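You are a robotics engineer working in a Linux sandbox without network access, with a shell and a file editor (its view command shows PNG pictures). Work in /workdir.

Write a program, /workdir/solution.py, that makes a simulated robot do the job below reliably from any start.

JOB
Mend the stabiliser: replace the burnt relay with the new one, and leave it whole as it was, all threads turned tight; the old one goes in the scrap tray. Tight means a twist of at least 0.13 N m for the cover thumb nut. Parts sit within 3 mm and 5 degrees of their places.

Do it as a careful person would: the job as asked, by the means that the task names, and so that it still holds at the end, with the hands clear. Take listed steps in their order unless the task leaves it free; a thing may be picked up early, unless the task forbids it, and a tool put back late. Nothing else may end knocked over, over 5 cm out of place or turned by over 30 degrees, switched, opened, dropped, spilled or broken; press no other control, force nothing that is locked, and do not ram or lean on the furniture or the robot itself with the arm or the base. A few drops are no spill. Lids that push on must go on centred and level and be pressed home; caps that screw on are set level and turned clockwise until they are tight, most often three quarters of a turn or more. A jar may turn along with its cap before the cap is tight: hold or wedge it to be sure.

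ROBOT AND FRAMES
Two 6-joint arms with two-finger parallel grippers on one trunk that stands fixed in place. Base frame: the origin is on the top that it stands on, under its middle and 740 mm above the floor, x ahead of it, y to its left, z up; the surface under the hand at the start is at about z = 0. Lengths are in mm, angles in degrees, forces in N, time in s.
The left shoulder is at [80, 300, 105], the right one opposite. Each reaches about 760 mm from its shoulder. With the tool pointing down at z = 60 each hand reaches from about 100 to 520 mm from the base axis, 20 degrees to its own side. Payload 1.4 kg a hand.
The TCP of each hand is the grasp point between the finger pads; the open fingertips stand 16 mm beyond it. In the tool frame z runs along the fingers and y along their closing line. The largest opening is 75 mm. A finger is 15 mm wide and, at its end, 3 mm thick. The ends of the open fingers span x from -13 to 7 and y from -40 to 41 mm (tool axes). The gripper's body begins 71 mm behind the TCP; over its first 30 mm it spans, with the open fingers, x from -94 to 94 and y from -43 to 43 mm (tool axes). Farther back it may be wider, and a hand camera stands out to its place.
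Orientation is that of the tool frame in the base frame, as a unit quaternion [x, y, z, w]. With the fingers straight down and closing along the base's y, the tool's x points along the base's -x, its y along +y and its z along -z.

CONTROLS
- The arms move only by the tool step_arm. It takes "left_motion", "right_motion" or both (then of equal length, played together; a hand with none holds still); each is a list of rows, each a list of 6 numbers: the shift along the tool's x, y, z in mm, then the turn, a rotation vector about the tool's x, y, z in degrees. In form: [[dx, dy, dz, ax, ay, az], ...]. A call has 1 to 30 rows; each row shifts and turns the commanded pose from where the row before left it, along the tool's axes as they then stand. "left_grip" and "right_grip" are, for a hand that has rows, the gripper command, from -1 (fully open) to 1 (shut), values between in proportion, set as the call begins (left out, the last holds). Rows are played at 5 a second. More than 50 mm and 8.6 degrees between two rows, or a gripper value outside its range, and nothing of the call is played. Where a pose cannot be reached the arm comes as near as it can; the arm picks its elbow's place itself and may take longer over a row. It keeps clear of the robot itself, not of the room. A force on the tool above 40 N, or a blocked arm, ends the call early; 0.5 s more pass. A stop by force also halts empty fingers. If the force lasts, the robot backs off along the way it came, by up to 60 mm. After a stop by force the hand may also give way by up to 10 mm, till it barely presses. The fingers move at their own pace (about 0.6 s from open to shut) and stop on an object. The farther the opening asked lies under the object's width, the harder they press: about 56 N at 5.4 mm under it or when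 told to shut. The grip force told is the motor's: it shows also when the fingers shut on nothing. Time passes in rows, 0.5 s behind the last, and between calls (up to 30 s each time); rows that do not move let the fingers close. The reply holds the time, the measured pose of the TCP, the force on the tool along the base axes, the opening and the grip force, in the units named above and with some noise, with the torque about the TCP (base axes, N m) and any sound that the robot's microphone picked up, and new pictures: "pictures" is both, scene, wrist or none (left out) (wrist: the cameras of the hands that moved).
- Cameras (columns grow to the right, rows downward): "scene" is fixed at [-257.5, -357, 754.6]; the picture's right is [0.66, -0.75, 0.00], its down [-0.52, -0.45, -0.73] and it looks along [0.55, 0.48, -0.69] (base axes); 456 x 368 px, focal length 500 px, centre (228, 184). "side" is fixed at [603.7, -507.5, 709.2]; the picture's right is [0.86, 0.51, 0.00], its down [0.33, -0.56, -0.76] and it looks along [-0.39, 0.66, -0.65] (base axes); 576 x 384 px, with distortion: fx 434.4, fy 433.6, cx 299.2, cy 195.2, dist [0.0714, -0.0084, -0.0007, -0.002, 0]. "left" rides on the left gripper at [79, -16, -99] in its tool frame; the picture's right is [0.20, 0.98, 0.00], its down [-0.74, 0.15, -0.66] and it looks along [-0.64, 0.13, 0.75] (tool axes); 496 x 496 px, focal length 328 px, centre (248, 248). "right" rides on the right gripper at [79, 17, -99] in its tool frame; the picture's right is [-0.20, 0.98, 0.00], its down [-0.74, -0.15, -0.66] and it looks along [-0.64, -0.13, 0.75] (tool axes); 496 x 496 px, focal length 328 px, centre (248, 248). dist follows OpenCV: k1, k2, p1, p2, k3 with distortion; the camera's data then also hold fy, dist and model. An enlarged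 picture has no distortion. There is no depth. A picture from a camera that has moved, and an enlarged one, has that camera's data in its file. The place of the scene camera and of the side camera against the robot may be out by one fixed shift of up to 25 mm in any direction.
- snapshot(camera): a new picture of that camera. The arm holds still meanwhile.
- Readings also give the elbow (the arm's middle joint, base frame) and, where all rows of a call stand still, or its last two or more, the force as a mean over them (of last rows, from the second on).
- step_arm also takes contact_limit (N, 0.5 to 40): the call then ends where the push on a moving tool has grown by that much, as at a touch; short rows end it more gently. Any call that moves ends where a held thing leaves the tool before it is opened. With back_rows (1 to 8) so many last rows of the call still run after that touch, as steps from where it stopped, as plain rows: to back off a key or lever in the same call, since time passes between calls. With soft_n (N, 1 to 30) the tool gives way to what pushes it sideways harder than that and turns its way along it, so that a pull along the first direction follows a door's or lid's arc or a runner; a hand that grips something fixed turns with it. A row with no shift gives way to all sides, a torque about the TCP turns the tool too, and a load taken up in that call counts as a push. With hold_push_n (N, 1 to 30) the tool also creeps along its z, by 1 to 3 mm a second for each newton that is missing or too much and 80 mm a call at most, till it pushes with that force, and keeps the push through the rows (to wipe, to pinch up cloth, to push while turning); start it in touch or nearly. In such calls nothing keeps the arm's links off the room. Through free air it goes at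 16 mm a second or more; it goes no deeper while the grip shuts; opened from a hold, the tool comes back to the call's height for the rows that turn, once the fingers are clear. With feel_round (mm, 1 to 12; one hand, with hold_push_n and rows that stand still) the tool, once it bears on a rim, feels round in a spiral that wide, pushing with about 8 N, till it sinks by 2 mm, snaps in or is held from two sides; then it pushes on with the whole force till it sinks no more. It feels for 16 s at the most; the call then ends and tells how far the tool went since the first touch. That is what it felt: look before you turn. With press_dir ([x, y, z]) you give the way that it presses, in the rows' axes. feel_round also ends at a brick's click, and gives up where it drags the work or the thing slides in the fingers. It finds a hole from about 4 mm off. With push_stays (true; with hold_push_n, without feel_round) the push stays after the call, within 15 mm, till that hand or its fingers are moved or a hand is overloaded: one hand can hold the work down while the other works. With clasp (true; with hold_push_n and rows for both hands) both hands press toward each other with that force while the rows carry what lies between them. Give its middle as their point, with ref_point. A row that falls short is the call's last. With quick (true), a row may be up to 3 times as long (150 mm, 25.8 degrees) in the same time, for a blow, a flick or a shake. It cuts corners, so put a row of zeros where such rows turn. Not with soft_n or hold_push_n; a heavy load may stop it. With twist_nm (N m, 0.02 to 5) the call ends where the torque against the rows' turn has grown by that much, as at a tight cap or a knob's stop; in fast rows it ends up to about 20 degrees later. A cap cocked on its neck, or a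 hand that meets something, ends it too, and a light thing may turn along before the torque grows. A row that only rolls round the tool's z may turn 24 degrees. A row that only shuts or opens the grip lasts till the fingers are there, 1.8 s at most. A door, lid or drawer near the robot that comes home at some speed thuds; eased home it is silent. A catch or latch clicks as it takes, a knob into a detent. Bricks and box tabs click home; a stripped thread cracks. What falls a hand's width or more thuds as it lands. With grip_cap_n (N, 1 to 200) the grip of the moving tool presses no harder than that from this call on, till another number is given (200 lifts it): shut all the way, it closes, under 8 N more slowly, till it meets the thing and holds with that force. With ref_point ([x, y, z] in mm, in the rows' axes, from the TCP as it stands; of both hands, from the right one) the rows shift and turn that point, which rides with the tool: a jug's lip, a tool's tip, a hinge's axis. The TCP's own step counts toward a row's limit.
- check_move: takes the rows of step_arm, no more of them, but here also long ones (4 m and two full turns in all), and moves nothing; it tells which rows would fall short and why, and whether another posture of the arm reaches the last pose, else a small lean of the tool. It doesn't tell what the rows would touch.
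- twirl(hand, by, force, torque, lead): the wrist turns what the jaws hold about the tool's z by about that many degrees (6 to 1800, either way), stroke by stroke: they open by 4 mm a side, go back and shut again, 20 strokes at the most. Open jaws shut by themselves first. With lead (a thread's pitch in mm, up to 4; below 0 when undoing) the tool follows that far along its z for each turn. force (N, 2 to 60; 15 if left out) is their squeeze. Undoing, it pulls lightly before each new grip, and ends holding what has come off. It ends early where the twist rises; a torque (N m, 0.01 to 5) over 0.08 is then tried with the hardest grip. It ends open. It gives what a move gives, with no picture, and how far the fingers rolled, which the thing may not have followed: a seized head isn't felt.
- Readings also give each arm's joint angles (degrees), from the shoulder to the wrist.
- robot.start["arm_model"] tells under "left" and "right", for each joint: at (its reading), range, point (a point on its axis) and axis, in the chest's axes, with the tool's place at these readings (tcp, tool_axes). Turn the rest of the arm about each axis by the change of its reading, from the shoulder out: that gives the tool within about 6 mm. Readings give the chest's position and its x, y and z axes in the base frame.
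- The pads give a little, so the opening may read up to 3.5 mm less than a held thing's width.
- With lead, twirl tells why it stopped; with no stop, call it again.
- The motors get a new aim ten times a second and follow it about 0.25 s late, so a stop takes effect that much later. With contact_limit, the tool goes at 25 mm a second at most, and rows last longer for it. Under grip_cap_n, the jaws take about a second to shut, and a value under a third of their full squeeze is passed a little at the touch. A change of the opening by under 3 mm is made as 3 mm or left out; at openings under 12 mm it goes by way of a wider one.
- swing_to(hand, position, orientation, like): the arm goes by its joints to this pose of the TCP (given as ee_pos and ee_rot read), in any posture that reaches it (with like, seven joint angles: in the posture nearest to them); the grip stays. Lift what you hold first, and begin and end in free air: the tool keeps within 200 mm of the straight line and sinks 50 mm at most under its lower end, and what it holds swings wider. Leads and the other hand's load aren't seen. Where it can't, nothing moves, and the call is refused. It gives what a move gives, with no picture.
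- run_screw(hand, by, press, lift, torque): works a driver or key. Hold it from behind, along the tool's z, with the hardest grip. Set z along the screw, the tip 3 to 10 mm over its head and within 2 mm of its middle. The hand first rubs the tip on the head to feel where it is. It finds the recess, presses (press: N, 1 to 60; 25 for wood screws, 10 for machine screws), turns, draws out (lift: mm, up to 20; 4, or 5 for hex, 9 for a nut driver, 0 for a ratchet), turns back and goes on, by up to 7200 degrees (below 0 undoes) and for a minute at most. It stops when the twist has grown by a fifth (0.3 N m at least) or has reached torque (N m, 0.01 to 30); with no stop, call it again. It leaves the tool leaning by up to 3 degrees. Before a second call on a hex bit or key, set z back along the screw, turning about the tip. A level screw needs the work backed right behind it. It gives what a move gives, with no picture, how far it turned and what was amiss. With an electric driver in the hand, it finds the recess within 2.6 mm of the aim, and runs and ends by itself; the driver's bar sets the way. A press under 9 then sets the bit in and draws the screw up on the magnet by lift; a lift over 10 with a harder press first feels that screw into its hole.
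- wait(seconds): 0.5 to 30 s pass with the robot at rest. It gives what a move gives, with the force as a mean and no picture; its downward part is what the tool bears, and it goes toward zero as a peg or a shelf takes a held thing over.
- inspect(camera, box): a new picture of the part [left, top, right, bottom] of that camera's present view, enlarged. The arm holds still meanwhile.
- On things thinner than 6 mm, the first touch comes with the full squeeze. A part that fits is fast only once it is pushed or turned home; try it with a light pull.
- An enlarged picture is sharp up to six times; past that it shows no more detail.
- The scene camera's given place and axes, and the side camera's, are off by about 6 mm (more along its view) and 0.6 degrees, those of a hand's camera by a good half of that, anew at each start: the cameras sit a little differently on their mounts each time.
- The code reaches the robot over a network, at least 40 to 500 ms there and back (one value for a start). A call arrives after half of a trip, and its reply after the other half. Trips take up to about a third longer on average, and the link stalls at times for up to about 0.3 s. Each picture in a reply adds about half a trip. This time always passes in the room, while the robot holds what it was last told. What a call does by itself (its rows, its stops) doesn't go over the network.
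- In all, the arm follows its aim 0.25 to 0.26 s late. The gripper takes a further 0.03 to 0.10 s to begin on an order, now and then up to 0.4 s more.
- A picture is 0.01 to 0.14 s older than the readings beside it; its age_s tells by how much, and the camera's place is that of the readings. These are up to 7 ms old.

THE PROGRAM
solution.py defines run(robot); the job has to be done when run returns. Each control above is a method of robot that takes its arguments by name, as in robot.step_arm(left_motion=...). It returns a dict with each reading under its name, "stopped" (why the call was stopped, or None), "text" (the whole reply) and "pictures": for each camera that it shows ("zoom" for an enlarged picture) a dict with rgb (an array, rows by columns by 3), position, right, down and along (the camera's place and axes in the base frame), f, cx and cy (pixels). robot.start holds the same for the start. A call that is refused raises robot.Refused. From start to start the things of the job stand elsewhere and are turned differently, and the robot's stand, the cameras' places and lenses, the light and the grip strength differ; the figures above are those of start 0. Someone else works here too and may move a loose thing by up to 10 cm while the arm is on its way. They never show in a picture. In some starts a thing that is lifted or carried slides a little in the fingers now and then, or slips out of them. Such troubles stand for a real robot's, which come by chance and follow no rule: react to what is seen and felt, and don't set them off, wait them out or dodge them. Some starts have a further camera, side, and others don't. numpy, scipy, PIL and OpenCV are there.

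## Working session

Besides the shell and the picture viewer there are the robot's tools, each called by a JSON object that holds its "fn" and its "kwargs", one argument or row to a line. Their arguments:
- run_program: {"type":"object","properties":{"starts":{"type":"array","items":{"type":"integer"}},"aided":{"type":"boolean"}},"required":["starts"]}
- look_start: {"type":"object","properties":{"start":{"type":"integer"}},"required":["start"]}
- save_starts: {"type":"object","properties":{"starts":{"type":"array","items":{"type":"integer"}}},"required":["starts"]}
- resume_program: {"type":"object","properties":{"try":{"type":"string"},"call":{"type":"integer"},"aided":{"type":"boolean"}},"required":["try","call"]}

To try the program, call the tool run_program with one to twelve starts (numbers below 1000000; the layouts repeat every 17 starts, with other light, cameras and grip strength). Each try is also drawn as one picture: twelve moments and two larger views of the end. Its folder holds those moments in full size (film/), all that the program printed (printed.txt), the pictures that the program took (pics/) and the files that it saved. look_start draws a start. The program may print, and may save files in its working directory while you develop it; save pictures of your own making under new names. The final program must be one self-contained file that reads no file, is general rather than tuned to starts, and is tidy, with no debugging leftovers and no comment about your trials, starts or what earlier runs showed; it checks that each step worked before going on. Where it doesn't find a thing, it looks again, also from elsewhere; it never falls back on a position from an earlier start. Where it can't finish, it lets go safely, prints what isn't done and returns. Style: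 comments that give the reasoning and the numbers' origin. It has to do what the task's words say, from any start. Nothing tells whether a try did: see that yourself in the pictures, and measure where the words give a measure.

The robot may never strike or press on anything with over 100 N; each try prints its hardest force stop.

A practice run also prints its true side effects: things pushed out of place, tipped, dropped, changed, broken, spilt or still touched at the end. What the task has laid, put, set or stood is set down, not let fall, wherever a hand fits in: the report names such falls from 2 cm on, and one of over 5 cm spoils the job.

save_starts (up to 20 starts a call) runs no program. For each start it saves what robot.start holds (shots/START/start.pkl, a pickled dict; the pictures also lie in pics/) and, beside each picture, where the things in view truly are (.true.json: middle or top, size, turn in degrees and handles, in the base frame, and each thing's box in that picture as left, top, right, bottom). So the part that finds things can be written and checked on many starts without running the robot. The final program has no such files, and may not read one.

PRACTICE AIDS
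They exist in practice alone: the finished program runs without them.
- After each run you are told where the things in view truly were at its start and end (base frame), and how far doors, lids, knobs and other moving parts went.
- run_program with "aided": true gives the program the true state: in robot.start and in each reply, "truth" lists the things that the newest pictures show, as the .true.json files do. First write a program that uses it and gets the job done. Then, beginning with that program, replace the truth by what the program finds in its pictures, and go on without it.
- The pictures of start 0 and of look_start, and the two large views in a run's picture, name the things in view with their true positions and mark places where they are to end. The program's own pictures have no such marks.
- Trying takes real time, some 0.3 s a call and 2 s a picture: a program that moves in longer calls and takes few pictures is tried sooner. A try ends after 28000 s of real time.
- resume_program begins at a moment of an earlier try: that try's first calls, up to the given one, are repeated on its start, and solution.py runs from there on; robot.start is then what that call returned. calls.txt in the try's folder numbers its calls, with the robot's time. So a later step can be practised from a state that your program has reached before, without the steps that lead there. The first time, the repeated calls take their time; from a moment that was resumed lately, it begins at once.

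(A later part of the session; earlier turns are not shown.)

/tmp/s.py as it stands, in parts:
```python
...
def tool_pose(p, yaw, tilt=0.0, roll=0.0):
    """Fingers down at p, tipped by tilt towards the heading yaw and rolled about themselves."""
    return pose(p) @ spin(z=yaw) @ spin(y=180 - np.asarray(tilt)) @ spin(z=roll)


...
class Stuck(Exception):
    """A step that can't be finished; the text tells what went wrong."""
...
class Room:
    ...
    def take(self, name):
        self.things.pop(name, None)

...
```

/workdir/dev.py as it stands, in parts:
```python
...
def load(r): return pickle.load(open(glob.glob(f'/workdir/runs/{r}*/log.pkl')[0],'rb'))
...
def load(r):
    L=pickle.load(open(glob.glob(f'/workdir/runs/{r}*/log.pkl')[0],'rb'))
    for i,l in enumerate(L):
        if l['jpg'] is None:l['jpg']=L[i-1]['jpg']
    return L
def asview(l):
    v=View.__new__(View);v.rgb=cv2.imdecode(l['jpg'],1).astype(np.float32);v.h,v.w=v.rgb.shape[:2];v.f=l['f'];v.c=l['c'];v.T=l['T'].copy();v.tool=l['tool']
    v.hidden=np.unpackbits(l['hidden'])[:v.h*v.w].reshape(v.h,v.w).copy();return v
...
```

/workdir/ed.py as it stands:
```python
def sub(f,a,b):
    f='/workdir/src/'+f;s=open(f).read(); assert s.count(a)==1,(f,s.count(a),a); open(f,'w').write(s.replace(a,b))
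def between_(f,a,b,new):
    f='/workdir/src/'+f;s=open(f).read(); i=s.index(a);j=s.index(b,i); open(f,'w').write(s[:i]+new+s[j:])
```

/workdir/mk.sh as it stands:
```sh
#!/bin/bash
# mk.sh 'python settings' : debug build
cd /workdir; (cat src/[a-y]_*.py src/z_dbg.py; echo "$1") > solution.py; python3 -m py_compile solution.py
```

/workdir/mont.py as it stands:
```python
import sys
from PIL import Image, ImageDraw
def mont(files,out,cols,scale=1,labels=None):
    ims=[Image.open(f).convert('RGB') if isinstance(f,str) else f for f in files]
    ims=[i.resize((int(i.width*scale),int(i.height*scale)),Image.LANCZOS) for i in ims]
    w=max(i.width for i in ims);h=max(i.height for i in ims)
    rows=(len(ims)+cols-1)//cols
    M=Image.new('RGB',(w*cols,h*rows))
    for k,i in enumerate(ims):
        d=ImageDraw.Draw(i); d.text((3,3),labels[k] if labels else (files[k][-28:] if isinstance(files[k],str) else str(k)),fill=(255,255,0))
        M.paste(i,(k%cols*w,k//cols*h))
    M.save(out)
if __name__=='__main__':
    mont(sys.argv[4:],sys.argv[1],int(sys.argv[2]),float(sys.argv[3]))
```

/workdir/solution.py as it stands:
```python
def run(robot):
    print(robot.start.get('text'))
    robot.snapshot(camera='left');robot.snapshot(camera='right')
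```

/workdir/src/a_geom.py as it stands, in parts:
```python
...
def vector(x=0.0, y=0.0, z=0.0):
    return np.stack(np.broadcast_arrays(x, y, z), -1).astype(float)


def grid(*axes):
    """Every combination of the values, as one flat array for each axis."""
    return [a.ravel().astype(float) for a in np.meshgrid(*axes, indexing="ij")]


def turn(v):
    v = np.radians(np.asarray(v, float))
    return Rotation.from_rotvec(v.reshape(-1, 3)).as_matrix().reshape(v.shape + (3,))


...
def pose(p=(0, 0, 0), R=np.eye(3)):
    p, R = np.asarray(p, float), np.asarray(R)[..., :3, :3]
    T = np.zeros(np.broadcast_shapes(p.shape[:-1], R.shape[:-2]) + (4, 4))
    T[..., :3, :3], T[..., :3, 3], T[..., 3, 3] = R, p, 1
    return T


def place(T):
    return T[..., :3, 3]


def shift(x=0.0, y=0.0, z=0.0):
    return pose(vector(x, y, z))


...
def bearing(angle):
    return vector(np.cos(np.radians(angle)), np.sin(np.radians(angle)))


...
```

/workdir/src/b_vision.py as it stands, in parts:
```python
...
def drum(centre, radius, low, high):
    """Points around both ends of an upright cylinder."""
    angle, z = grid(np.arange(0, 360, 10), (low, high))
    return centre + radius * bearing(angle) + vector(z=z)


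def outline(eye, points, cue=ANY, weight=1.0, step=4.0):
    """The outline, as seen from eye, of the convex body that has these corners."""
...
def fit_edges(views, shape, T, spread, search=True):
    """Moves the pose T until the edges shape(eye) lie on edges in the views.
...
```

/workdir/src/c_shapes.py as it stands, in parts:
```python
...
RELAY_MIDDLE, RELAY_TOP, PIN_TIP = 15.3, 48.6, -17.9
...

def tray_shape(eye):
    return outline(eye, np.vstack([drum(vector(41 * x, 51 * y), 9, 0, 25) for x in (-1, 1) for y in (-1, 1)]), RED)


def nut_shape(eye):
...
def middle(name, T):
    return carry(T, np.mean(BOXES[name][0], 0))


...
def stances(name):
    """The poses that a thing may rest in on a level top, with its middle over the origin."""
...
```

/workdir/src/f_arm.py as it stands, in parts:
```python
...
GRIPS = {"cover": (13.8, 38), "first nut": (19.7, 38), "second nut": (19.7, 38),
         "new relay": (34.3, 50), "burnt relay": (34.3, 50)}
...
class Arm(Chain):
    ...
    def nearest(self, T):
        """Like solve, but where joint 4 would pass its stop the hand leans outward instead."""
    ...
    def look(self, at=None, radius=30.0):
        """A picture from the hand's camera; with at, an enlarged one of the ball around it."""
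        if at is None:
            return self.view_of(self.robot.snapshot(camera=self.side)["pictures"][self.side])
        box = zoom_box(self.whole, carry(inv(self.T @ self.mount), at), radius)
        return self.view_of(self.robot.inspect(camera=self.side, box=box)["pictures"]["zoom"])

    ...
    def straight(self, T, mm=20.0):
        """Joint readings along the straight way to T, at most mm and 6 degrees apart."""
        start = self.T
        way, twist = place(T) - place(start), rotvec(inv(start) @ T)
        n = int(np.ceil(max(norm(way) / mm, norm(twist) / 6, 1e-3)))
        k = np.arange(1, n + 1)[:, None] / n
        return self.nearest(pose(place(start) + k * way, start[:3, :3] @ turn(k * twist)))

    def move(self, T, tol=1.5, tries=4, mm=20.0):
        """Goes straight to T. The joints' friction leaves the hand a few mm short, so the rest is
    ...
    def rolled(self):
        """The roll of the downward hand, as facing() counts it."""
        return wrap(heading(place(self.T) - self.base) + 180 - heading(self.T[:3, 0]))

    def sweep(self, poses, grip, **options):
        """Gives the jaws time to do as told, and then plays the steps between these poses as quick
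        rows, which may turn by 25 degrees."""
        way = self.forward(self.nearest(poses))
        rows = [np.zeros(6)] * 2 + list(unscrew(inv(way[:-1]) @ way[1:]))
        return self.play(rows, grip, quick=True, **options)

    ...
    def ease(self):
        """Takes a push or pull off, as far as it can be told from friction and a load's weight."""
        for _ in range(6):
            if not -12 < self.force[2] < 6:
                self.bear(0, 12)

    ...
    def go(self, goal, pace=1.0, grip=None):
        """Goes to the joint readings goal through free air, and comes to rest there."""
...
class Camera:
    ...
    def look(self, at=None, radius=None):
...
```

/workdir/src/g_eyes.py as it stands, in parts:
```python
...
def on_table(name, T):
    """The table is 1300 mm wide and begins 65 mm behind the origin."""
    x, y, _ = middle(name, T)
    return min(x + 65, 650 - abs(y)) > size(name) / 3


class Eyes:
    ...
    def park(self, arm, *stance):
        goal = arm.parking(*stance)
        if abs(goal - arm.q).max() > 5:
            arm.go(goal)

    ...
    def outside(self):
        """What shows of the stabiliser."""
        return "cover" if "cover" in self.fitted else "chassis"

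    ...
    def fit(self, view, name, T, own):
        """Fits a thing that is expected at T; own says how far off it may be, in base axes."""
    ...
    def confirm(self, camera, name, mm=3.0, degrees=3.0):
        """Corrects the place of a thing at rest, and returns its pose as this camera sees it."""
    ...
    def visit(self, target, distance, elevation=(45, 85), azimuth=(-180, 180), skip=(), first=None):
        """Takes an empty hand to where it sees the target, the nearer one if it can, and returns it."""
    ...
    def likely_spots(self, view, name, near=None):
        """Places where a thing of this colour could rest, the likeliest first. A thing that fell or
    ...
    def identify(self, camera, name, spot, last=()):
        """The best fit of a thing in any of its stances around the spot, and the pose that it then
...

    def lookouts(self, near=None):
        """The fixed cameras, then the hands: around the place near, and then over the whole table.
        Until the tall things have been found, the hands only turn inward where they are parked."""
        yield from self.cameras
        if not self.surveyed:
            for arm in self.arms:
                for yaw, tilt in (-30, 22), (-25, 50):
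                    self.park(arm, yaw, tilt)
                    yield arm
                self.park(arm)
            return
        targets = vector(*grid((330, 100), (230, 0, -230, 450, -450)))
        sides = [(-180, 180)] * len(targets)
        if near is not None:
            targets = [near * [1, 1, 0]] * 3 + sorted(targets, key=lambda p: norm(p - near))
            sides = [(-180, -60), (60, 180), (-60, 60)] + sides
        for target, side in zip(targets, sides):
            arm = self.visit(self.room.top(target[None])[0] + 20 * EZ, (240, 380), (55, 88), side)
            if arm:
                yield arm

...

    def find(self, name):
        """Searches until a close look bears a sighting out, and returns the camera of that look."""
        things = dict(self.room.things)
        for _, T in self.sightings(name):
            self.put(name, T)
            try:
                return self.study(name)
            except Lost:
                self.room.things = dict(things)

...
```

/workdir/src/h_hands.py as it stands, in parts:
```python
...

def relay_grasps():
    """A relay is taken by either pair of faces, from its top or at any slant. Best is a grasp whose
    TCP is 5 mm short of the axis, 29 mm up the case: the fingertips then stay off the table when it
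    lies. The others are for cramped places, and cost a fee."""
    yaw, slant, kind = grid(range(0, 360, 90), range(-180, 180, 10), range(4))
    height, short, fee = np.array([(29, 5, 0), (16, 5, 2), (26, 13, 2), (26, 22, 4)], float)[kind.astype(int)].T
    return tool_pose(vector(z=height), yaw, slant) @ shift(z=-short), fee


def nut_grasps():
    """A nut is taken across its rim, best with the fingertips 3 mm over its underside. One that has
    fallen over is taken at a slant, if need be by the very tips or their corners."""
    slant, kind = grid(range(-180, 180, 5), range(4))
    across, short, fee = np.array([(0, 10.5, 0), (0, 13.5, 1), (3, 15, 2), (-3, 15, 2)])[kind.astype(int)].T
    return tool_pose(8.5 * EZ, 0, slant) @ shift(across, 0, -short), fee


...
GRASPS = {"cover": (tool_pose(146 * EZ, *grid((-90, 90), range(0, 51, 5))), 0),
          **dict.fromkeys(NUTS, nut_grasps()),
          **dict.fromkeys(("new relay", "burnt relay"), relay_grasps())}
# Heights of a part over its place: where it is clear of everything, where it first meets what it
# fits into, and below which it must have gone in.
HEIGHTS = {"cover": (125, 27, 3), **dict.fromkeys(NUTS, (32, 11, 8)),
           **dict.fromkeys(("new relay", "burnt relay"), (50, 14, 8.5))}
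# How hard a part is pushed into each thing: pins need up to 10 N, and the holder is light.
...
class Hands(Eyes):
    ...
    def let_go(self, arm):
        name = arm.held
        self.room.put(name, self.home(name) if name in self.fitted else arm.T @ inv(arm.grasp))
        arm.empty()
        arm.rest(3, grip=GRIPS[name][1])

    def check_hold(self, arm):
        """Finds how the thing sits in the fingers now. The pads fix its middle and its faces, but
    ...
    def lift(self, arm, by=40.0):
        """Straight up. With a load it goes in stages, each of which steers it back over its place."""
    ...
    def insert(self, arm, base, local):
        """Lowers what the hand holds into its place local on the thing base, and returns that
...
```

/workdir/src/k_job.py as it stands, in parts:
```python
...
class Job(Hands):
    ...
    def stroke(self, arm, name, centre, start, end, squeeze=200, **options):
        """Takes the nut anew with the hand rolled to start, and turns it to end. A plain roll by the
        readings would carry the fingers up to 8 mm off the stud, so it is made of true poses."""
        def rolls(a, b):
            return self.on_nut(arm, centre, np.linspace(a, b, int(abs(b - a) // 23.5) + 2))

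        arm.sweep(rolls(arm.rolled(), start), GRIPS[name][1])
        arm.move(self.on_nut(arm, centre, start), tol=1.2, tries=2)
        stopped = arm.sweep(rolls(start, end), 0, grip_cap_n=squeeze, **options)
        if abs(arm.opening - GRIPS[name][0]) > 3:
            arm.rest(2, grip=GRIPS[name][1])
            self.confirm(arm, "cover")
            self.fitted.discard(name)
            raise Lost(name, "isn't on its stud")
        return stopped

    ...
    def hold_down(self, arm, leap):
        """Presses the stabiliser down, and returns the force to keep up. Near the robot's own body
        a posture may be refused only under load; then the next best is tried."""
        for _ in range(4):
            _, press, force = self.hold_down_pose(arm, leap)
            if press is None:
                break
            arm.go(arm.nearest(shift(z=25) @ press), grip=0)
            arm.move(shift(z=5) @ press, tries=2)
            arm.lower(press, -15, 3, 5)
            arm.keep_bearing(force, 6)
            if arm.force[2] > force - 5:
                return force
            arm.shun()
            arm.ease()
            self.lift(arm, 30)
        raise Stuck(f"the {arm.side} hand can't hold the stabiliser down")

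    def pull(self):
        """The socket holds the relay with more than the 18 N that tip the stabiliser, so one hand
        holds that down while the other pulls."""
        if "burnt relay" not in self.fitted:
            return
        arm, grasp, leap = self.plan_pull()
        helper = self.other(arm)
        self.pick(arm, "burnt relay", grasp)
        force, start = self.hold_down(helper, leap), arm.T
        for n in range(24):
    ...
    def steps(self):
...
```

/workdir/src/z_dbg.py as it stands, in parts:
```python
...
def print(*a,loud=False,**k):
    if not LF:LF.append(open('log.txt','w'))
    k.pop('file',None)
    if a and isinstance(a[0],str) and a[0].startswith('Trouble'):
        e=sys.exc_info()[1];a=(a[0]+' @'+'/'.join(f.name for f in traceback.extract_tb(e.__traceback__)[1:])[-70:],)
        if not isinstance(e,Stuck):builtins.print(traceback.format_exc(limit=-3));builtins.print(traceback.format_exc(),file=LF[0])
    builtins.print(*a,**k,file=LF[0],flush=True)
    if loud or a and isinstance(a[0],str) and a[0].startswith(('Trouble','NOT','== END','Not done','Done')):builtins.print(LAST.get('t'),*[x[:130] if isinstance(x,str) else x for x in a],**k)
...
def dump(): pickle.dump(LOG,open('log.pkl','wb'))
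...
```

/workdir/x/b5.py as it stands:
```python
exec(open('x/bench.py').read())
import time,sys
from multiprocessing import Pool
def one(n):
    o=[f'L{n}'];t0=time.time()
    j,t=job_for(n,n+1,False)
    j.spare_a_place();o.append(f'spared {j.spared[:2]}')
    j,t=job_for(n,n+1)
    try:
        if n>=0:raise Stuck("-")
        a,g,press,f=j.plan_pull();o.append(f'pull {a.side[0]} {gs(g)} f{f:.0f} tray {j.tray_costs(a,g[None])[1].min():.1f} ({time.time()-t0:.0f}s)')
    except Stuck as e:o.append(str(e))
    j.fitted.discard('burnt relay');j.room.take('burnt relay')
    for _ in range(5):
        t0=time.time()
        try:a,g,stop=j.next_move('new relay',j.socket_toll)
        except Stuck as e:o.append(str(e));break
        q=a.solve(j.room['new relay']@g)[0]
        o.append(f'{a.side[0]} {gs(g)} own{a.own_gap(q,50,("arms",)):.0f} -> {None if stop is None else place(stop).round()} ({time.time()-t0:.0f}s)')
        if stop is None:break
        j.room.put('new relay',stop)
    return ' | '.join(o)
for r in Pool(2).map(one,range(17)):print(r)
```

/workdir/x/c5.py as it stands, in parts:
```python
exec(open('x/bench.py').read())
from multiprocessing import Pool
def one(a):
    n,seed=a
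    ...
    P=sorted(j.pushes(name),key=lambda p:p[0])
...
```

```bash
cd /workdir && cat > x/t9.py <<'EOF'
from dev import *
items=[]
for d in sorted(glob.glob('runs/05[013]_*/log.pkl')):
    L=load(d[5:-8]);last={}
    for k,e in enumerate(L):
        if e['tag'].endswith(':tray') and e.get('quality',0)>0.55 and e['count']>60:last[e['id'],e['t']]=k
    for k in last.values():
        items.append((asview(L[k]),L[k]['fit'],L[k]['quality'],L[k]['tag'],d[5:17],k))
print(len(items),np.mean([i[2] for i in items]))
pickle.dump(items,open('/tmp/tray.pkl','wb'))
EOF
python3 -c "exec(open('x/t9.py').read())"; cat > x/t10.py <<'EOF'
from dev import *
from multiprocessing import Pool
items=[i for i in pickle.load(open('/tmp/tray.pkl','rb')) if 'find_parts' in i[3]][::2]
def shape(p):
    a,b,r,h,ins,z0,z1=p
    angle,=grid(np.arange(0,360,10))
    pts=np.vstack([vector((a-r)*x,(b-r)*y,z)+(r-i)*bearing(angle) for x in(-1,1) for y in(-1,1) for z,i in((h,0),(z1,0),(z0,ins))])
    return lambda eye:outline(eye,pts,RED)
def score(p):
    s=shape(p);return np.mean([fit_edges([v],s,T,[1.5,1.5,1,.3,.3,1],False).quality for v,T,*_ in items])
p=np.array([50,60,9,25,0,0,24.]);best=score(p);print(len(items),best)
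with Pool(2) as P:
  for st in (2,1,1,.5,.5):
    for k in range(7):
        C=[p+np.eye(7)[k]*st*s*(3 if k==6 else 1) for s in(-1,1)];S=P.map(score,C)
        if max(S)>best:best=max(S);p=C[int(np.argmax(S))]
    print(p,best,flush=True)
EOF
python3 x/t10.py 2>&1 || python3 -c "exec(open('x/t10.py').read())"
```

```text
150 0.8611350212772179
51 0.800757385612478
[50. 60.  9. 23.  0.  2. 24.] 0.8390481903896121
[50. 60. 10. 23.  1.  2. 24.] 0.8468675656335137
[50. 60.  9. 23.  1.  2. 24.] 0.8521906436304354
[50.  60.   9.  23.5  1.   2.  22.5] 0.8547401110093685
[50.  60.   9.5 23.5  1.   2.  21. ] 0.8595380915316992
```

```bash
cd /workdir && cat > x/t11.py <<'EOF'
from dev import *
items=[i for i in pickle.load(open('/tmp/tray.pkl','rb')) if 'find_parts' in i[3]]
def ev(a,b,r,z0,z1):
    pts=np.vstack([drum(vector((a-r)*x,(b-r)*y),r,z0,z1) for x in(-1,1) for y in(-1,1)])
    q=np.array([fit_edges([v],lambda eye:outline(eye,pts,RED),T,[1.5,1.5,1,.3,.3,1],False).quality for v,T,*_ in items])
    print(a,b,r,z0,z1,q.mean().round(3),np.percentile(q,[0,5,20]))
for p in [(50,60,9,0,25),(50,60,9,2,23.5),(50,60,9,3,23.5),(50,60,9,3,24.5),(50,60,9,4,24.5),(49.7,59.7,9,3,24),(49.5,59.5,9,2.5,24.5),(50,60,10,3,24),(50,60,10,4,24)]:ev(*p)
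EOF
python3 -c "exec(open('x/t11.py').read())"
```

```text
50 60 9 0 25 0.811 [0.35 0.45 0.76]
50 60 9 2 23.5 0.833 [0.36 0.59 0.81]
50 60 9 3 23.5 0.82 [0.37 0.6  0.78]
50 60 9 3 24.5 0.825 [0.36 0.56 0.79]
50 60 9 4 24.5 0.821 [0.36 0.58 0.79]
49.7 59.7 9 3 24 0.809 [0.35 0.58 0.76]
49.5 59.5 9 2.5 24.5 0.799 [0.35 0.59 0.72]
50 60 10 3 24 0.841 [0.35 0.58 0.8 ]
50 60 10 4 24 0.825 [0.34 0.59 0.8 ]
```

```bash
cd /workdir && cat > /tmp/e1.py <<'EOF'
exec(open('/workdir/ed.py').read())
sub('src/c_shapes.py','''def tray_shape(eye):
    return outline(eye, np.vstack([drum(vector(41 * x, 51 * y), 9, 0, 25) for x in (-1, 1) for y in (-1, 1)]), RED)
''','''def tray_shape(eye):
    """Its rim and its foot are rounded, so the outline is that of a lower body."""
    return outline(eye, np.vstack([drum(corner, 10, 2, 23.5) for corner in vector(*grid((-40, 40), (-50, 50)))]), RED)
''')
between_('src/g_eyes.py','    def lookouts(self, near=None):','    def find(self, name):','''    def lookouts(self, near=None, glimpses=()):
        """The fixed cameras, then the hands: around the place near, and then over the whole table.
        Places that have been added to glimpses meanwhile are looked at first. Until the tall things
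        have been found, the hands only turn inward where they are parked."""
        yield from self.cameras
        if not self.surveyed:
            for arm in self.arms:
                for yaw, tilt in (-30, 22), (-25, 50):
                    self.park(arm, yaw, tilt)
                    yield arm
                self.park(arm)
            return
        looks, followed = [(spot, (-180, 180)) for spot in vector(*grid((330, 100), (230, 0, -230, 450, -450)))], 0
        if near is not None:
            looks.sort(key=lambda look: norm(look[0] - near))
            looks[:0] = [(near, side) for side in ((-180, -60), (60, 180), (-60, 60))]
        while looks or glimpses[followed:]:
            looks[:0], followed = [(spot, (-180, 180)) for spot in glimpses[followed:]], len(glimpses)
            spot, side = looks.pop(0)
            arm = self.visit(self.room.top(spot[None] * [1, 1, 0])[0] + 20 * EZ, (240, 380), (55, 88), side)
            if arm:
                yield arm

    def sightings(self, name):
        """Fits of the thing and the poses that it then rests in, from more and more places. Where
        its colour shows but its shape doesn't fit, it may be half hidden from there."""
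        parts = ["chassis", *self.fitted] if name == self.outside() else [name]
        known = {part: self.room.things[part] for part in parts if part in self.room}
        near, last, glimpses = None, (), []
        if name in known:
            near = middle(name, self.room[name])
            last = shift(z=np.linspace(0, middle(name, stances(name)[0])[2] - near[2], 4)) @ self.room[name]
        for camera in self.lookouts(near, glimpses):
            # Where the thing was must not hide it; but the arms still keep clear of that place.
            for part in known:
                self.room.take(part)
            spots = self.likely_spots(camera.look(), name, near)
            fits = (self.identify(camera, name, spot, last) for spot in spots)
            found = next(((fit, T) for fit, T in fits if fit.merit > 0.6 and on_table(name, T)), None)
            self.room.things.update(known)
            if found:
                yield found
            elif len(spots) and all(norm(spots[0] - spot) > 60 for spot in glimpses):
                glimpses.append(spots[0])
        raise Stuck(f"the {name} can't be found")

''')
sub('src/k_job.py','''        arm.sweep(rolls(arm.rolled(), start), GRIPS[name][1])
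        arm.move(''','''        # The robot may cut a sweep short where the nut has held the wrist off its command.
        for _ in range(3):
            arm.sweep(rolls(arm.rolled(), start), GRIPS[name][1])
            if abs(arm.rolled() - start) < 30:
                break
        arm.move(''')
sub('src/f_arm.py','''        return self.nearest(pose(place(start) + k * way, start[:3, :3] @ turn(k * twist)))
''','''        postures = self.nearest(pose(place(start) + k * way, start[:3, :3] @ turn(k * twist)))
        if abs(np.diff(postures, axis=0, prepend=self.q[None])).max() > 45:
            raise Stuck(f"the {self.side} arm can't go straight past a joint's stop")
        return postures
''')
sub('src/k_job.py','''        arm.ease()
        height = (arm.T @ inv(arm.grasp))[2, 3] - goal[2, 3]
        self.let_go(arm)
        self.lift(arm)
        if "snap" not in arm.sounds and height > 1.2:
            raise Stuck("the new relay doesn't snap home")
        self.confirm(arm, name, 1, 1)
''','''        arm.ease()
        if "snap" not in arm.sounds:
            self.check_hold(arm)
            height = (arm.T @ inv(arm.grasp))[2, 3] - goal[2, 3]
            if height > HEIGHTS[name][2]:
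                # It stands on the socket rather than in it, and would topple if it were let go.
                self.fitted.discard(name)
            if height > 1.2:
                raise Stuck("the new relay doesn't snap home")
        self.let_go(arm)
        self.lift(arm)
        self.confirm(arm, name, 1, 1)
''')
between_('src/h_hands.py','def relay_grasps():','def nut_grasps():','''def relay_grasps():
    """A relay is taken by either pair of faces, from its top or at any slant. Best is a grasp whose
    TCP is 5 mm short of the axis, 29 mm up the case: the fingertips then stay off the table when it
    lies. The others are for cramped places, and cost a fee; all have 7 mm of the case at least."""
    kinds = np.array([(29, 5, 0), (16, 5, 2), (26, 13, 2), (26, 22, 4), (40, 22, 6), (10, 22, 6)], float)
    yaw, slant, kind = grid(range(0, 360, 90), range(-180, 180, 10), range(len(kinds)))
    height, short, fee = kinds[kind.astype(int)].T
    grasps = tool_pose(vector(z=height), yaw, slant) @ shift(z=-short)
    firm = (fee < 6) | (abs(place(grasps @ shift(z=16))[:, 2] - RELAY_TOP / 2) < RELAY_TOP / 2 - 7)
    return grasps[firm], fee[firm]


''')
EOF
python3 /tmp/e1.py && cat ed.py && cat src/[a-y]_*.py > solution.py && python3 - <<'EOF'
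import sys;sys.path.insert(0,'/workdir')
from solution import *
g,f=GRASPS['new relay'];print(len(g),np.unique(f,return_counts=True))
tip=place(g@shift(z=16));print([(k,tip[f==k,2].min().round(1),tip[f==k,2].max().round(1)) for k in np.unique(f)])
EOF
awk 'length>120' src/[a-y]_*.py
```

```text
Traceback (most recent call last):
  File "/tmp/e1.py", line 2, in <module>
    sub('src/c_shapes.py','''def tray_shape(eye):
    ~~~^^^^^^^^^^^^^^^^^^^^^^^^^^^^^^^^^^^^^^^^^^
  File "<string>", line 2, in sub
FileNotFoundError: [Errno 2] No such file or directory: '/workdir/src/src/c_shapes.py'
```

```bash
cd /workdir && cat ed.py && sed -i "s#'src/#'#g" /tmp/e1.py && python3 /tmp/e1.py && cat src/[a-y]_*.py > solution.py && python3 - <<'EOF'
import sys;sys.path.insert(0,'/workdir')
from solution import *
g,f=GRASPS['new relay'];print(len(g),np.unique(f,return_counts=True))
tip=place(g@shift(z=16));print([(k,tip[f==k,2].min().round(1),tip[f==k,2].max().round(1)) for k in np.unique(f)])
EOF
awk 'length>120' src/[a-y]_*.py; diff -r old/src_052 src | grep -c '^[<>]'
```

```text
def sub(f,a,b):
    f='/workdir/src/'+f;s=open(f).read(); assert s.count(a)==1,(f,s.count(a),a); open(f,'w').write(s.replace(a,b))
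def between_(f,a,b,new):
    f='/workdir/src/'+f;s=open(f).read(); i=s.index(a);j=s.index(b,i); open(f,'w').write(s[:i]+new+s[j:])
752 (array([0., 2., 4., 6.]), array([144, 288, 144, 176]))
[(np.float64(0.0), np.float64(18.0), np.float64(40.0)), (np.float64(2.0), np.float64(5.0), np.float64(29.0)), (np.float64(4.0), np.float64(20.0), np.float64(32.0)), (np.float64(6.0), np.float64(7.9), np.float64(41.0))]
63
```

```bash
cd /workdir && time python3 -c "exec(open('x/b5.py').read())"; time python3 -c "exec(open('x/c5.py').read())" | cut -c1-150
```

```text
L0 | spared [ 400. -500.] | - | l b90 [-0. -5. 29.] own195 -> [310. 388.  18.] (3s) | l b50 [-0. -4. 32.] own111 -> [223. 210.  24.] (1s) | l b20 [ 0.  2. 34.] own59 -> None (0s)
L1 | spared [ 350. -500.] | - | r b80 [-0. -5. 30.] own22 -> [ 200. -315.   18.] (2s) | l b50 [-0. -4. 32.] own31 -> [173. 260.  24.] (1s) | l b20 [-2.  0. 34.] own26 -> None (0s)
L2 | spared [450. 350.] | - | l b60 [-0. -4. 32.] own32 -> [223. 110.  24.] (1s) | r b10 [-0. -1. 34.] own94 -> None (0s)
L3 | spared [350. 500.] | - | l b50 [-0. -4. 32.] own98 -> [223. 210.  24.] (1s) | r b20 [-2.  0. 34.] own55 -> None (0s)
L4 | spared [ 400. -500.] | - | l b50 [-0. -4. 32.] own134 -> [223. 210.  24.] (1s) | l b20 [ 0.  2. 34.] own53 -> None (0s)
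L5 | spared [400. 500.] | - | l b50 [-0. -4. 32.] own55 -> [223. 210.  24.] (1s) | r b30 [-2.  0. 33.] own48 -> None (0s)
L6 | spared [400. 500.] | - | r b90 [ -0. -22.  26.] own12 -> [ 95. 114.  18.] (4s) | r b50 [-0. -4. 32.] own22 -> [223. 110.  24.] (1s) | r b10 [-0. -1. 34.] own95 -> None (0s)
L7 | spared [450. 450.] | - | l b100 [-0. -5. 28.] own29 -> [305. 286.  17.] (5s) | l b60 [-0. -4. 32.] own92 -> [223. 110.  24.] (1s) | r b10 [-0. -1. 34.] own93 -> None (0s)
L8 | spared [ 350. -500.] | - | r b90 [-0. -5. 29.] own194 -> [ 400. -285.   18.] (3s) | r b60 [-0. -4. 32.] own214 -> [173. 210.  24.] (1s) | l b0 [ 0. -0. 34.] own14 -> None (0s)
L9 | spared [500. 500.] | - | l b90 [-0. -5. 29.] own86 -> [310. 388.  18.] (4s) | l b50 [-0. -4. 32.] own105 -> [223. 210.  24.] (1s) | l b20 [ 0.  2. 34.] own55 -> None (0s)
L10 | spared [ 400. -450.] | - | l b90 [-0. -5. 29.] own36 -> [313. 392.  18.] (3s) | l b50 [-0. -4. 32.] own57 -> [173. 260.  24.] (1s) | l b30 [-3.  0. 33.] own19 -> None (0s)
L11 | spared [400. 450.] | - | l b50 [ -0. -10.  34.] own13 -> [223. 110.  24.] (1s) | r b10 [-0. -1. 34.] own100 -> None (0s)
L12 | spared [ 400. -500.] | - | r b100 [-0. -5. 28.] own24 -> [113.  92.  18.] (5s) | l b50 [-0. -4. 32.] own23 -> [223. 210.  24.] (1s) | l b20 [ 0.  2. 34.] own55 -> None (0s)
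L13 | spared [ 350. -500.] | - | l b100 [-0. -5. 28.] own61 -> [213. 492.  18.] (2s) | l b50 [-0. -4. 32.] own63 -> [173. 260.  24.] (1s) | l b20 [-2.  0. 34.] own31 -> None (0s)
L14 | spared [ 400. -500.] | - | l b50 [-0. -4. 32.] own38 -> [223. 210.  24.] (1s) | r b30 [-2.  0. 33.] own52 -> None (0s)
L15 | spared [350. 500.] | - | l b60 [ -0. -11.  32.] own11 -> [223. 210.  24.] (1s) | l b0 [ 0. -0. 34.] own58 -> None (0s)
L16 | spared [450. 450.] | - | the new relay lies where no hand can take it
L16 now inf
   push 9.4 left [74. 13.  0.] tip [ 44. 170.  13.] z[-0.14  0.24 -0.96] x[ 0.99  0.02 -0.14] there 0.5 own 19 q[ 96. -12. 137.  71.  82. -85.]
   push 19.4 right [15. -1.  0.] tip [ 44. 170.  13.] z[ 0.37  0.37 -0.85] x[-0.92  0.08 -0.37] there 8.5 own 8 q[ 97.  28.  95.  35. 115.  90.] (2s)
L16 now inf
   push 7.1 right [89. 16.  0.] tip [ 44. 170.  13.] z[ 0.37  0.37 -0.85] x[-0.92  0.08 -0.37] there 0.5 own 19 q[ 97.  26.  98.  34. 114.  91.] (1s)
L16 now inf
   push 11.1 left [30.  5.  0.] tip [ 44. 170.  13.] z[ 0.46  0.26 -0.85] x[ 0.89 -0.07  0.46] there 6.9 own 25 q[125.   8. 131.  72. 103. -50.]
   push 2.4 right [74. 13.  0.] tip [ 44. 170.  13.] z[ 0.37  0.37 -0.85] x[-0.92  0.08 -0.37] there 0.5 own 28 q[ 95.  26.  98.  35. 114.  89.] (2s)
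L16 now inf
   push 8.2 left [30.  5.  0.] tip [ 44. 170.  13.] z[ 0.19  0.19 -0.96] x[ 0.98 -0.02  0.19] there 6.9 own 31 q[121.  -6. 136.  63.  96. -59.]
   push 2.9 right [74. 13.  0.] tip [ 44. 170.  13.] z[-0.07  0.27 -0.96] x[ 1.    0.01 -0.07] there 0.5 own 33 q[ 94.  29.  89.  47.  83. -80.] (2s)
L16 now inf
   push 14.9 left [118.  21.   0.] tip [ 44. 170.  13.] z[ 0.29  0.29 -0.91] x[-0.96  0.04 -0.29] there 0.5 own 13 q[100. -11. 137.  72. 102. 101.]
   push 16.6 right [89. 16.  0.] tip [ 44. 170.  13.] z[-0.14  0.51 -0.85] x[ 0.99  0.04 -0.14] there 0.5 own 10 q[ 96.  21. 108.  17.  87. -82.] (2s)
L16 now inf
   push 15.8 left [59. 10.  0.] tip [ 44. 170.  13.] z[-0.14  0.24 -0.96] x[ 0.99  0.02 -0.14] there 2.5 own 14 q[ 99. -14. 140.  67.  78. -86.]
   push 4.8 right [103.  18.   0.] tip [ 44. 170.  13.] z[-0.11  0.39 -0.91] x[ 0.99  0.02 -0.11] there 0.5 own 23 q[ 96.  24. 100.  32.  83. -87.] (2
L6 now 6.9 (0s)
L15 now 3.0
   push 2.1 left [  4. -30.   0.] tip [143. 265.  13.] z[-0.51 -0.14 -0.85] x[ 0.04 -0.99  0.14] there 0.5 own 22 q[-11.   1. 139.  75.  86.  78.]
   push 3.9 right [ 4. 14.  0.] tip [137. 196.  13.] z[ 0.    0.64 -0.77] x[-0.26 -0.74 -0.62] there 3.1 own 28 q[77. 27. 99. 15. 80.  6.] (6s)
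real	0m43.982s
user	1m15.299s
sys	0m6.839s

real	0m12.096s
user	0m17.678s
sys	0m0.293s
```

```bash
cd /workdir && grep "^== " runs/053_start139/log.txt; ./mk.sh '
RESUME=("053_start139",8);STOP=9
_ins=Hands.insert;N=[0]
def insert(s,arm,base,local):
    if base=="chassis" and not N[0]:
        N[0]=1;s.carry_over(arm,s.room[base]@local,50);goal=s.confirm(arm,base)@local
        arm.move(shift(z=28)@goal@arm.grasp,mm=10)
        arm.lower(shift(3.5,0)@goal@arm.grasp,8.5,12,14);return goal
    return _ins(s,arm,base,local)
Hands.insert=insert
'
```

```text
== 0 survey the table call 0 t 0 real 0
== 1 find the parts call 77 t 113.9 real 92
== 2 undo the first nut call 96 t 133.4 real 113
== 3 undo the second nut call 164 t 249.3 real 245
== 4 take the cover off call 234 t 370.0 real 391
== 5 look inside call 271 t 415.4 real 445
== 6 pull the burnt relay call 286 t 433.6 real 460
== 7 put it in the scrap tray call 329 t 498.0 real 546
== 8 plug the new relay in call 351 t 520.4 real 574
== 9 put the cover on call 451 t 635.1 real 697
== 10 tighten the first nut call 513 t 707.9 real 777
== 11 tighten the second nut call 596 t 853.0 real 956
== 12 clear the hands call 695 t 1006.5 real 1131
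== END call 700 t 1016.0 real 1137
```

{"fn": "resume_program", "kwargs": {
  "try": "053_start139",
  "call": 351,
  "aided": true
}}

```text
start 139: the program ran to its end; ended at 633 s after 97 calls; force stops 0; side effects: none; picture: runs/060_start139/film.png
truly, at the start (base frame, mm): stabiliser cover middle [253.0, 10.0, 99.0], turned -90.0 degrees; new relay middle [355.0, 173.0, 18.0], turned 133.0 degrees; cover thumb nut middle [289.0, -62.0, 129.0], turned -90.0 degrees; cover thumb nut middle [217.0, 82.0, 129.0], turned -90.0 degrees; scrap top [238.0, -220.0, 4.0], turned -90.0 degrees; scrap tray middle [238.0, -220.0, 13.0], turned -90.0 degrees; relay holder middle [223.0, 210.0, 10.0], turned -90.0 degrees; leaflet middle [571.0, 52.0, 133.0], turned -110.0 degrees; voltage stabiliser middle [253.0, 10.0, 67.0], turned -90.0 degrees
truly, at the end (base frame, mm): stabiliser cover middle [500.0, -500.0, 53.0], turned -180.0 degrees; new relay middle [241.0, -36.0, 81.0], turned -91.0 degrees; cover thumb nut middle [399.0, -250.0, 7.0], turned -56.0 degrees; cover thumb nut middle [449.0, 300.0, 7.0], turned 78.0 degrees; burnt relay middle [238.0, -224.0, 22.0], turned 180.0 degrees; scrap top [238.0, -219.0, 4.0], turned -90.0 degrees; voltage stabiliser middle [253.0, 10.0, 67.0], turned -90.0 degrees; scrap tray middle [238.0, -219.0, 13.0], turned -90.0 degrees; relay holder middle [222.0, 209.0, 10.0], turned -90.0 degrees; leaflet middle [571.0, 52.0, 133.0], turned -110.0 degrees
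632.6 == END call 448 t 632.6 real 89
```

```bash
cd /workdir && cut -c1-180 runs/060_start139/log.txt | grep -v "^   \[.*\(confirm\|pick\)"
```

```text
== 8 plug the new relay in call 351 t 520.7 real 0
   [0] plug/examine/study new relay 0.95 152 [-0.2  0.1  0.2  0.   0.1  0.2]
   [16] identify left new relay [348.8 178.1   0. ] 0.9 152 [348.7 178.1  17.5] 90
  move new relay left b50 [-0.  -3.8 32.2] [221.9 208.1  24. ]
   lower plug/fetch/pick (1.5, 6) [-0.1  0.2 -0. ] [-0.4  0.1 -1.5] [-0.4  1.   1.9]
   [20] ave/stand_up/insert/insert/carry_over/check_hold new relay 0.93 79 [ 0.  -0.4 -0.6 -0.3  0.2  0. ]
   [21] ave/stand_up/insert/insert/carry_over/check_hold new relay 0.94 80 [ 0.1 -0.4 -0.6 -0.3  0.2  0. ]
   [23] ug/fetch/leave/stand_up/insert/insert/check_hold new relay 0.95 80 [-0.  0. -0.  0.  0. -0.]
   [24] ug/fetch/leave/stand_up/insert/insert/check_hold new relay 0.99 79 [ 0.1  3.8 -2.1  4.1  0.1  0.1]
   lower h/leave/stand_up/insert/insert (8.5, 4, 14) [ 0.1 -0.2 -0.1] [1.5 0.7 8.2] [ 0.8 -0.4  0. ]
   lower plug/fetch/leave/stand_up (-3, 4, 3) [ 0.8 -0.  -0.2] [ 0.6 -1.2  1.8] [ 1.2  1.6 -0.7]
   key 0.76   key 0.25   key 0.29   key 0.33 -> new relay -179 ([222.0, 209.0, 40.0], 90.0, 0)
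  move new relay left b0 [ 0. -0. 34.] None
   lower plug/fetch/pick (1.5, 6) [ 0.  -0.  -0.2] [ 0.4 -0.5  1.4] [0.5 1.1 0.8]
   [29] plug/insert/carry_over/check_hold new relay 0.93 76 [-0.1 -0.2 -0.   0.   0.  -0.2]
   [30] plug/insert/carry_over/check_hold new relay 0.93 76 [-0.1 -0.2 -0.   0.   0.  -0.2]
   lower plug/insert (8.5, 12, 14) [ 0.1 -0.   0.2] [-1.   0.3  8.1] [ 1.2 -4.6  5.6]
   bear plug/_lean l [242.1 -36.1 107.6] [-0.2  0.2  6.7] [1.8 1.1 0.4] 34.2 [-0.4]
   bear plug/_lean l [241.4 -36.2 104.8] [-1.   0.4  8.7] [2.  0.9 0. ] 34.2 [0.4]
   bear plug/_lean l [240.2 -36.6 103.6] [-0.1 -1.2 13.5] [1.1 0.7 0.3] 34.2 [-0.2]
   bear plug/_lean l [239.9 -36.2 102.2] [ 0.2 -0.7 15.3] [1.5 0.2 0. ] 34.2 [0.1]
   ! 627.1  snap plug/bear
   bear plug/_lean l [239.1 -36.2  97.8] [-0.4  2.8 17.4] [ 0.2 -1.   0.1] 34.2 [-0.9]
   bear plug/ease/_lean l [240.4 -35.3  99.4] [-0.6 -0.4  6.7] [-0.5 -0.5  0.3] 34.2 [0.8]
   bear plug/ease/_lean l [241.3 -36.3 100.6] [-0.3  0.1 -0.2] [-0.3 -0.7 -0.2] 34.2 [0.]
== END call 448 t 632.6 real 89
```

```bash
cd /workdir && sed -i 's/shift(3.5,0)@goal/shift(7,0)@goal/' solution.py
```

```text
(no output)
```

{"fn": "resume_program", "kwargs": {
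  "try": "053_start139",
  "call": 351,
  "aided": true
}}

```text
start 139: the program ran to its end; ended at 736 s after 193 calls; force stops 1, the hardest at 42 N; side effects: none; picture: runs/061_start139/film.png
truly, at the start (base frame, mm): stabiliser cover middle [253.0, 10.0, 99.0], turned -90.0 degrees; new relay middle [355.0, 173.0, 18.0], turned 133.0 degrees; cover thumb nut middle [289.0, -62.0, 129.0], turned -90.0 degrees; cover thumb nut middle [217.0, 82.0, 129.0], turned -90.0 degrees; scrap top [238.0, -220.0, 4.0], turned -90.0 degrees; scrap tray middle [238.0, -220.0, 13.0], turned -90.0 degrees; relay holder middle [223.0, 210.0, 10.0], turned -90.0 degrees; leaflet middle [571.0, 52.0, 133.0], turned -110.0 degrees; voltage stabiliser middle [253.0, 10.0, 67.0], turned -90.0 degrees
truly, at the end (base frame, mm): stabiliser cover middle [500.0, -500.0, 53.0], turned -180.0 degrees; new relay middle [240.0, -36.0, 81.0], turned -90.0 degrees; cover thumb nut middle [399.0, -250.0, 7.0], turned -56.0 degrees; cover thumb nut middle [449.0, 300.0, 7.0], turned 78.0 degrees; burnt relay middle [238.0, -224.0, 22.0], turned 180.0 degrees; scrap top [238.0, -219.0, 4.0], turned -90.0 degrees; voltage stabiliser middle [253.0, 10.0, 67.0], turned -90.0 degrees; scrap tray middle [238.0, -219.0, 13.0], turned -90.0 degrees; relay holder middle [222.0, 210.0, 10.0], turned -90.0 degrees; leaflet middle [571.0, 52.0, 133.0], turned -110.0 degrees
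638.4 Trouble: the new relay doesn't snap home. @plug
735.8 == END call 544 t 735.8 real 207
```

```bash
cd /workdir && cut -c1-180 runs/061_start139/log.txt | grep -v "^   \[.*\(confirm\|pick\|stand_up\)" | tail -52
```

```text
== 8 plug the new relay in call 351 t 520.7 real 0
   [0] plug/examine/study new relay 0.92 152 [-0.1 -0.5  0.3 -0.1  0.1  0.2]
   [16] identify left new relay [348.8 178.1   0. ] 0.89 152 [348.6 178.2  17.5] 90
  move new relay left b50 [-0.  -3.8 32.2] [221.9 208.1  24. ]
   lower plug/fetch/pick (1.5, 6) [-0.  -0.2 -0. ] [ 0.4 -0.1  0.3] [-1.5  0.2  1.2]
   lower h/leave/stand_up/insert/insert (8.5, 4, 14) [ 0.  -0.1 -0. ] [-0.6  0.2  6. ] [ 0.6 -0.4  0.6]
   lower plug/fetch/leave/stand_up (-3, 4, 3) [ 0.3 -0.1 -0.2] [ 0.5 -1.3  2.1] [ 0.2  1.8 -0.6]
   key 0.75   key 0.24   key 0.28   key 0.33 -> new relay -179 ([223.0, 210.0, 40.0], 91.0, 0)
  move new relay left b0 [ 0. -0. 34.] None
   lower plug/fetch/pick (1.5, 6) [-0.1 -0.1 -0.2] [-1.1  0.3 -2.4] [1.9 0.6 0.4]
   [29] plug/insert/carry_over/check_hold new relay 0.47 72 [-0.4 -0.2  0.1  0.   0.2 -0.1]
   [30] plug/insert/carry_over/check_hold new relay 0.95 83 [-1.7 -0.2 -3.7  0.1  4.1 -0.1]
   lower plug/insert (8.5, 12, 14) [-1.3 -0.5  0.3] [ 0.7 -1.1 12. ] [-1.6  3.7  1.1]
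   bear plug/_lean l [249.3 -34.5 113.2] [ 0.6 -2.   5.1] [-0.2 -0.1 -0.2] 34.2 [-1.2]
   bear plug/_lean l [248.5 -34.9 112.6] [0.2 2.4 8. ] [-0.2 -0.4  0. ] 34.2 [-0.6]
   bear plug/_lean l [248.5 -34.4 111.7] [-0.9  1.1 12.7] [-0.9 -0.4  0.1] 34.2 [-0.2]
   bear plug/_lean l [248.1 -34.1 111.4] [-0.3 -0.5 16.2] [-0.6 -0.7  0. ] 34.2 [0.1]
   bear plug/_lean l [247.  -33.  109.2] [ 0.7 -3.3 20.7] [-0.2 -0.7  0.2] 34.2 [0.2]
   bear plug/_lean l [247.  -33.6 107.9] [-0.1  0.1 22.5] [ 0.  -0.5  0.1] 34.2 [-0.2]
   bear plug/_lean l [246.5 -33.6 104.5] [-1.   0.  26.3] [-0.3 -1.   0.3] 34.2 [-0.3]
   bear plug/_lean l [246.  -33.7 104. ] [ 0.2 -3.3 31. ] [ 0.8 -0.9  0.3] 34.2 [0.5]
   bear plug/_lean l [245.5 -34.2 103.3] [-2.3  1.1 33.1] [ 0.5 -1.1 -0.2] 34.2 [-0.6]
   bear plug/_lean l [243.4 -34.6 103. ] [ 0.6 -0.4 36.5] [ 0.8 -1.5 -0.1] 34.2 [0.1]
   ! 638.4 stopped in row 3 (left hand): the force on the tool passed its limit at 42 N (the readings are from after the stop); the  plug/bear
   bear plug/_lean l [251.1 -37.2 113.6] [-1.4 -0.3  4.9] [ 0.7 -0.4  0.4] 34.2 [-0.3]
   [32] plug/check_hold new relay 0.84 83 [ 0.1  0.   0.1  0.1 -0.  -0.1]
   [33] plug/check_hold new relay 0.92 83 [-1.8  0.1 -1.3  0.2  0.9 -0.1]
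Trouble: the new relay doesn't snap home. @plug
   lower e/leave/stand_up/insert/insert (8.5, 4, 14) [0.3 0.3 0.4] [ 0.2 -0.4  7.6] [0.  0.1 0.6]
   lower hands/put_aside/leave/stand_up (-3, 4, 3) [0.4 0.3 0. ] [-0.3 -0.5  0.7] [ 1.1 -1.3  7. ]
   key 0.75   key 0.24   key 0.33   key 0.28 -> new relay 165 ([221.0, 208.0, 40.0], 75.0, 0)
   key 0.78   key 0.24   key 0.29   key 0.27 -> new relay 165 ([221.0, 208.0, 40.0], 75.0, 0)
  move new relay left b30 [-2.5  0.  33.3] None
   lower plug/fetch/pick (1.5, 6) [ 0.1  0.1 -0.1] [-0.5 -0.7 -0.3] [1.7 0.  1.6]
   [44] plug/insert/insert/carry_over/check_hold new relay 0.79 81 [ 0.5 -0.2 -0.2  0.1 -0.   0. ]
   [45] plug/insert/insert/carry_over/check_hold new relay 0.78 81 [ 0.5 -0.2 -0.2  0.  -0.  -0. ]
   [47] plug/insert/insert/check_hold new relay 0.88 81 [-0.1 -0.1 -0.2 -0.1  0.1 -0.1]
   [48] plug/insert/insert/check_hold new relay 0.88 81 [-0.1 -0.1 -0.2 -0.1  0.1 -0.1]
   lower plug/insert/insert (8.5, 12, 14) [0.1 0.5 0.2] [-0.  -0.3  8.1] [-0.2 -1.5  2.3]
   bear plug/_lean l [236.  -36.9 105.2] [ 0.9 -0.8  5.9] [1.2 0.1 0.2] 34.2 [0.1]
   bear plug/_lean l [236.2 -36.7 101.8] [0.1 0.5 8.3] [ 0.8 -0.4  0.5] 34.2 [-0.2]
   bear plug/_lean l [235.9 -36.  100. ] [ 0.  -1.9 10.6] [ 0.3 -0.2 -0.3] 34.2 [0.5]
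   bear plug/_lean l [235.2 -36.7  98.7] [-0.6  1.9 14.5] [0.3 0.  0.6] 34.2 [-0.5]
   bear plug/_lean l [234.9 -35.7  97. ] [-0.8  1.6 17.7] [-0.7 -0.6  0.1] 34.2 [0.2]
   ! 730.0  snap plug/bear
   bear plug/_lean l [234.5 -34.4  91.3] [ 0.9 -3.2 20.6] [-0.6 -1.  -0.1] 34.2 [-0.4]
   bear plug/ease/_lean l [235.2 -37.2  95.9] [ 2.  -1.5 10.8] [0.2 0.3 0. ] 34.2 [-0.5]
   bear plug/ease/_lean l [237.2 -36.9  98.6] [ 1.7 -2.9  0.6] [0.6 0.1 0.3] 34.2 [0.5]
== END call 544 t 735.8 real 207
```

```bash
cd /workdir && cat > x/m2.py <<'EOF'
import glob,re,numpy as np
num=lambda s:[float(x) for x in re.findall(r'-?\d+\.?\d*',s)]
for d in sorted(glob.glob('runs/04[5-9]_*/steps.txt')+glob.glob('runs/05[013]_*/steps.txt')):
    S=[l for l in open(d) if re.search(r' plug/(insert/lower|bear|insert/move)',l)]
    H=[num(l.split('] [')[1])[2] for l in open(d.replace('steps','log')) if l.startswith('   lower plug/insert')]
    if not H:continue
    tries=[[]]
    for l in S:
        k='L' if 'insert/lower' in l else 'B' if '/bear' in l else 'M'
        if k=='M':
            if tries[-1]:tries.append([])
            continue
        tries[-1].append((k,num(l.split('p[')[1].split(']')[0])[2],num(l.split('f[')[1].split(']')[0])[2],'lean' in l))
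    o=[]
    for t,h in zip(tries,H):
        L=[x for x in t if x[0]=='L'];z0=L[-1][1]-h;B=[x for x in t if x[0]=='B']
        if B:
            b=[x for x in B if x[2]>9.5][:1]
            o.append(f'IN {h:.1f}@{L[-1][2]:.0f}N'+''.join(f' {x[1]-z0:.1f}@{x[2]:.0f}' for x in b))
        else:
            m=min(L,key=lambda x:x[1]);o.append(f'stuck {m[1]-z0:.1f}@{m[2]:.0f}N')
    print(d[5:17],' | '.join(o))
EOF
python3 x/m2.py
```

```text
045_start100 stuck 11.2@10N | stuck 9.9@13N | IN 8.3@3N 3.0@10
045_start101 IN 7.9@2N 4.1@13
045_start86/ stuck 11.3@12N | IN 8.1@3N 2.7@10
045_start89/ IN 8.2@1N 3.1@13
045_start90/ IN 8.2@-3N 1.9@11
045_start91/ IN 6.3@7N 4.9@13
045_start93/ stuck 10.4@12N | IN 8.3@7N 3.0@12
045_start95/ stuck 11.2@13N | IN 8.4@6N 3.8@10
045_start96/ IN 7.5@4N 4.3@12
045_start97/ stuck 10.1@14N | stuck 15.0@10N | IN 8.2@1N 2.9@10
045_start98/ stuck 10.8@13N | IN 4.2@9N 2.5@14
045_start99/ stuck 11.2@14N | IN 8.6@4N 2.0@13
050_start106 IN 7.9@8N 2.2@15
050_start107 IN 8.2@6N 3.2@12
050_start108 IN 7.3@3N 4.8@11
050_start109 stuck 11.9@19N | IN 8.3@7N 4.3@10
050_start110 IN 2.7@14N 2.0@16
050_start112 stuck 9.6@1N | IN 8.5@1N 2.9@11
050_start113 IN 8.5@2N 4.3@11
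050_start114 IN 8.2@5N 3.0@10
050_start115 IN 8.4@14N 7.8@16
050_start116 stuck 7.6@-0N | IN 8.2@2N 1.9@11
050_start117 IN 8.1@3N 2.4@11
051_start111 IN 8.8@-4N 4.2@10
051_start118 IN 7.8@7N 4.5@11
051_start119 IN 8.5@-0N 2.8@11
051_start120 IN 7.7@1N 1.0@12
051_start121 IN 7.6@3N 3.6@13
051_start122 stuck 10.4@8N | IN 8.2@3N 1.7@11
051_start123 IN 8.8@-0N 3.4@10
051_start124 stuck 11.8@8N | IN 8.5@-2N 2.3@11
051_start125 IN 6.5@2N 5.3@10
051_start126 IN 8.4@2N 3.3@10
051_start127 IN 8.0@4N 1.8@12
051_start128 IN 7.7@2N 4.5@10
053_start129 IN 8.3@0N 3.5@11
053_start130 IN 8.1@7N 4.5@12
053_start137 IN 7.4@4N 1.6@14
053_start139 IN 7.5@5N 3.2@10
```

```bash
cd /workdir && python3 - <<'EOF'
exec(open('/workdir/ed.py').read())
sub('h_hands.py','(50, 14, 8.5))}','(50, 14, 6.5))}')
sub('h_hands.py','''# fits into, and below which it must have gone in.
''','''# fits into, and below which it must have gone in, even if the arm's gears yield by 3 mm.
''')
EOF
./mk.sh 'VERB=2;DROP=0.35;WHAT=("relay",);NOSIDE=0.5'; cp -r src old/src_062
```

```text
(no output)
```

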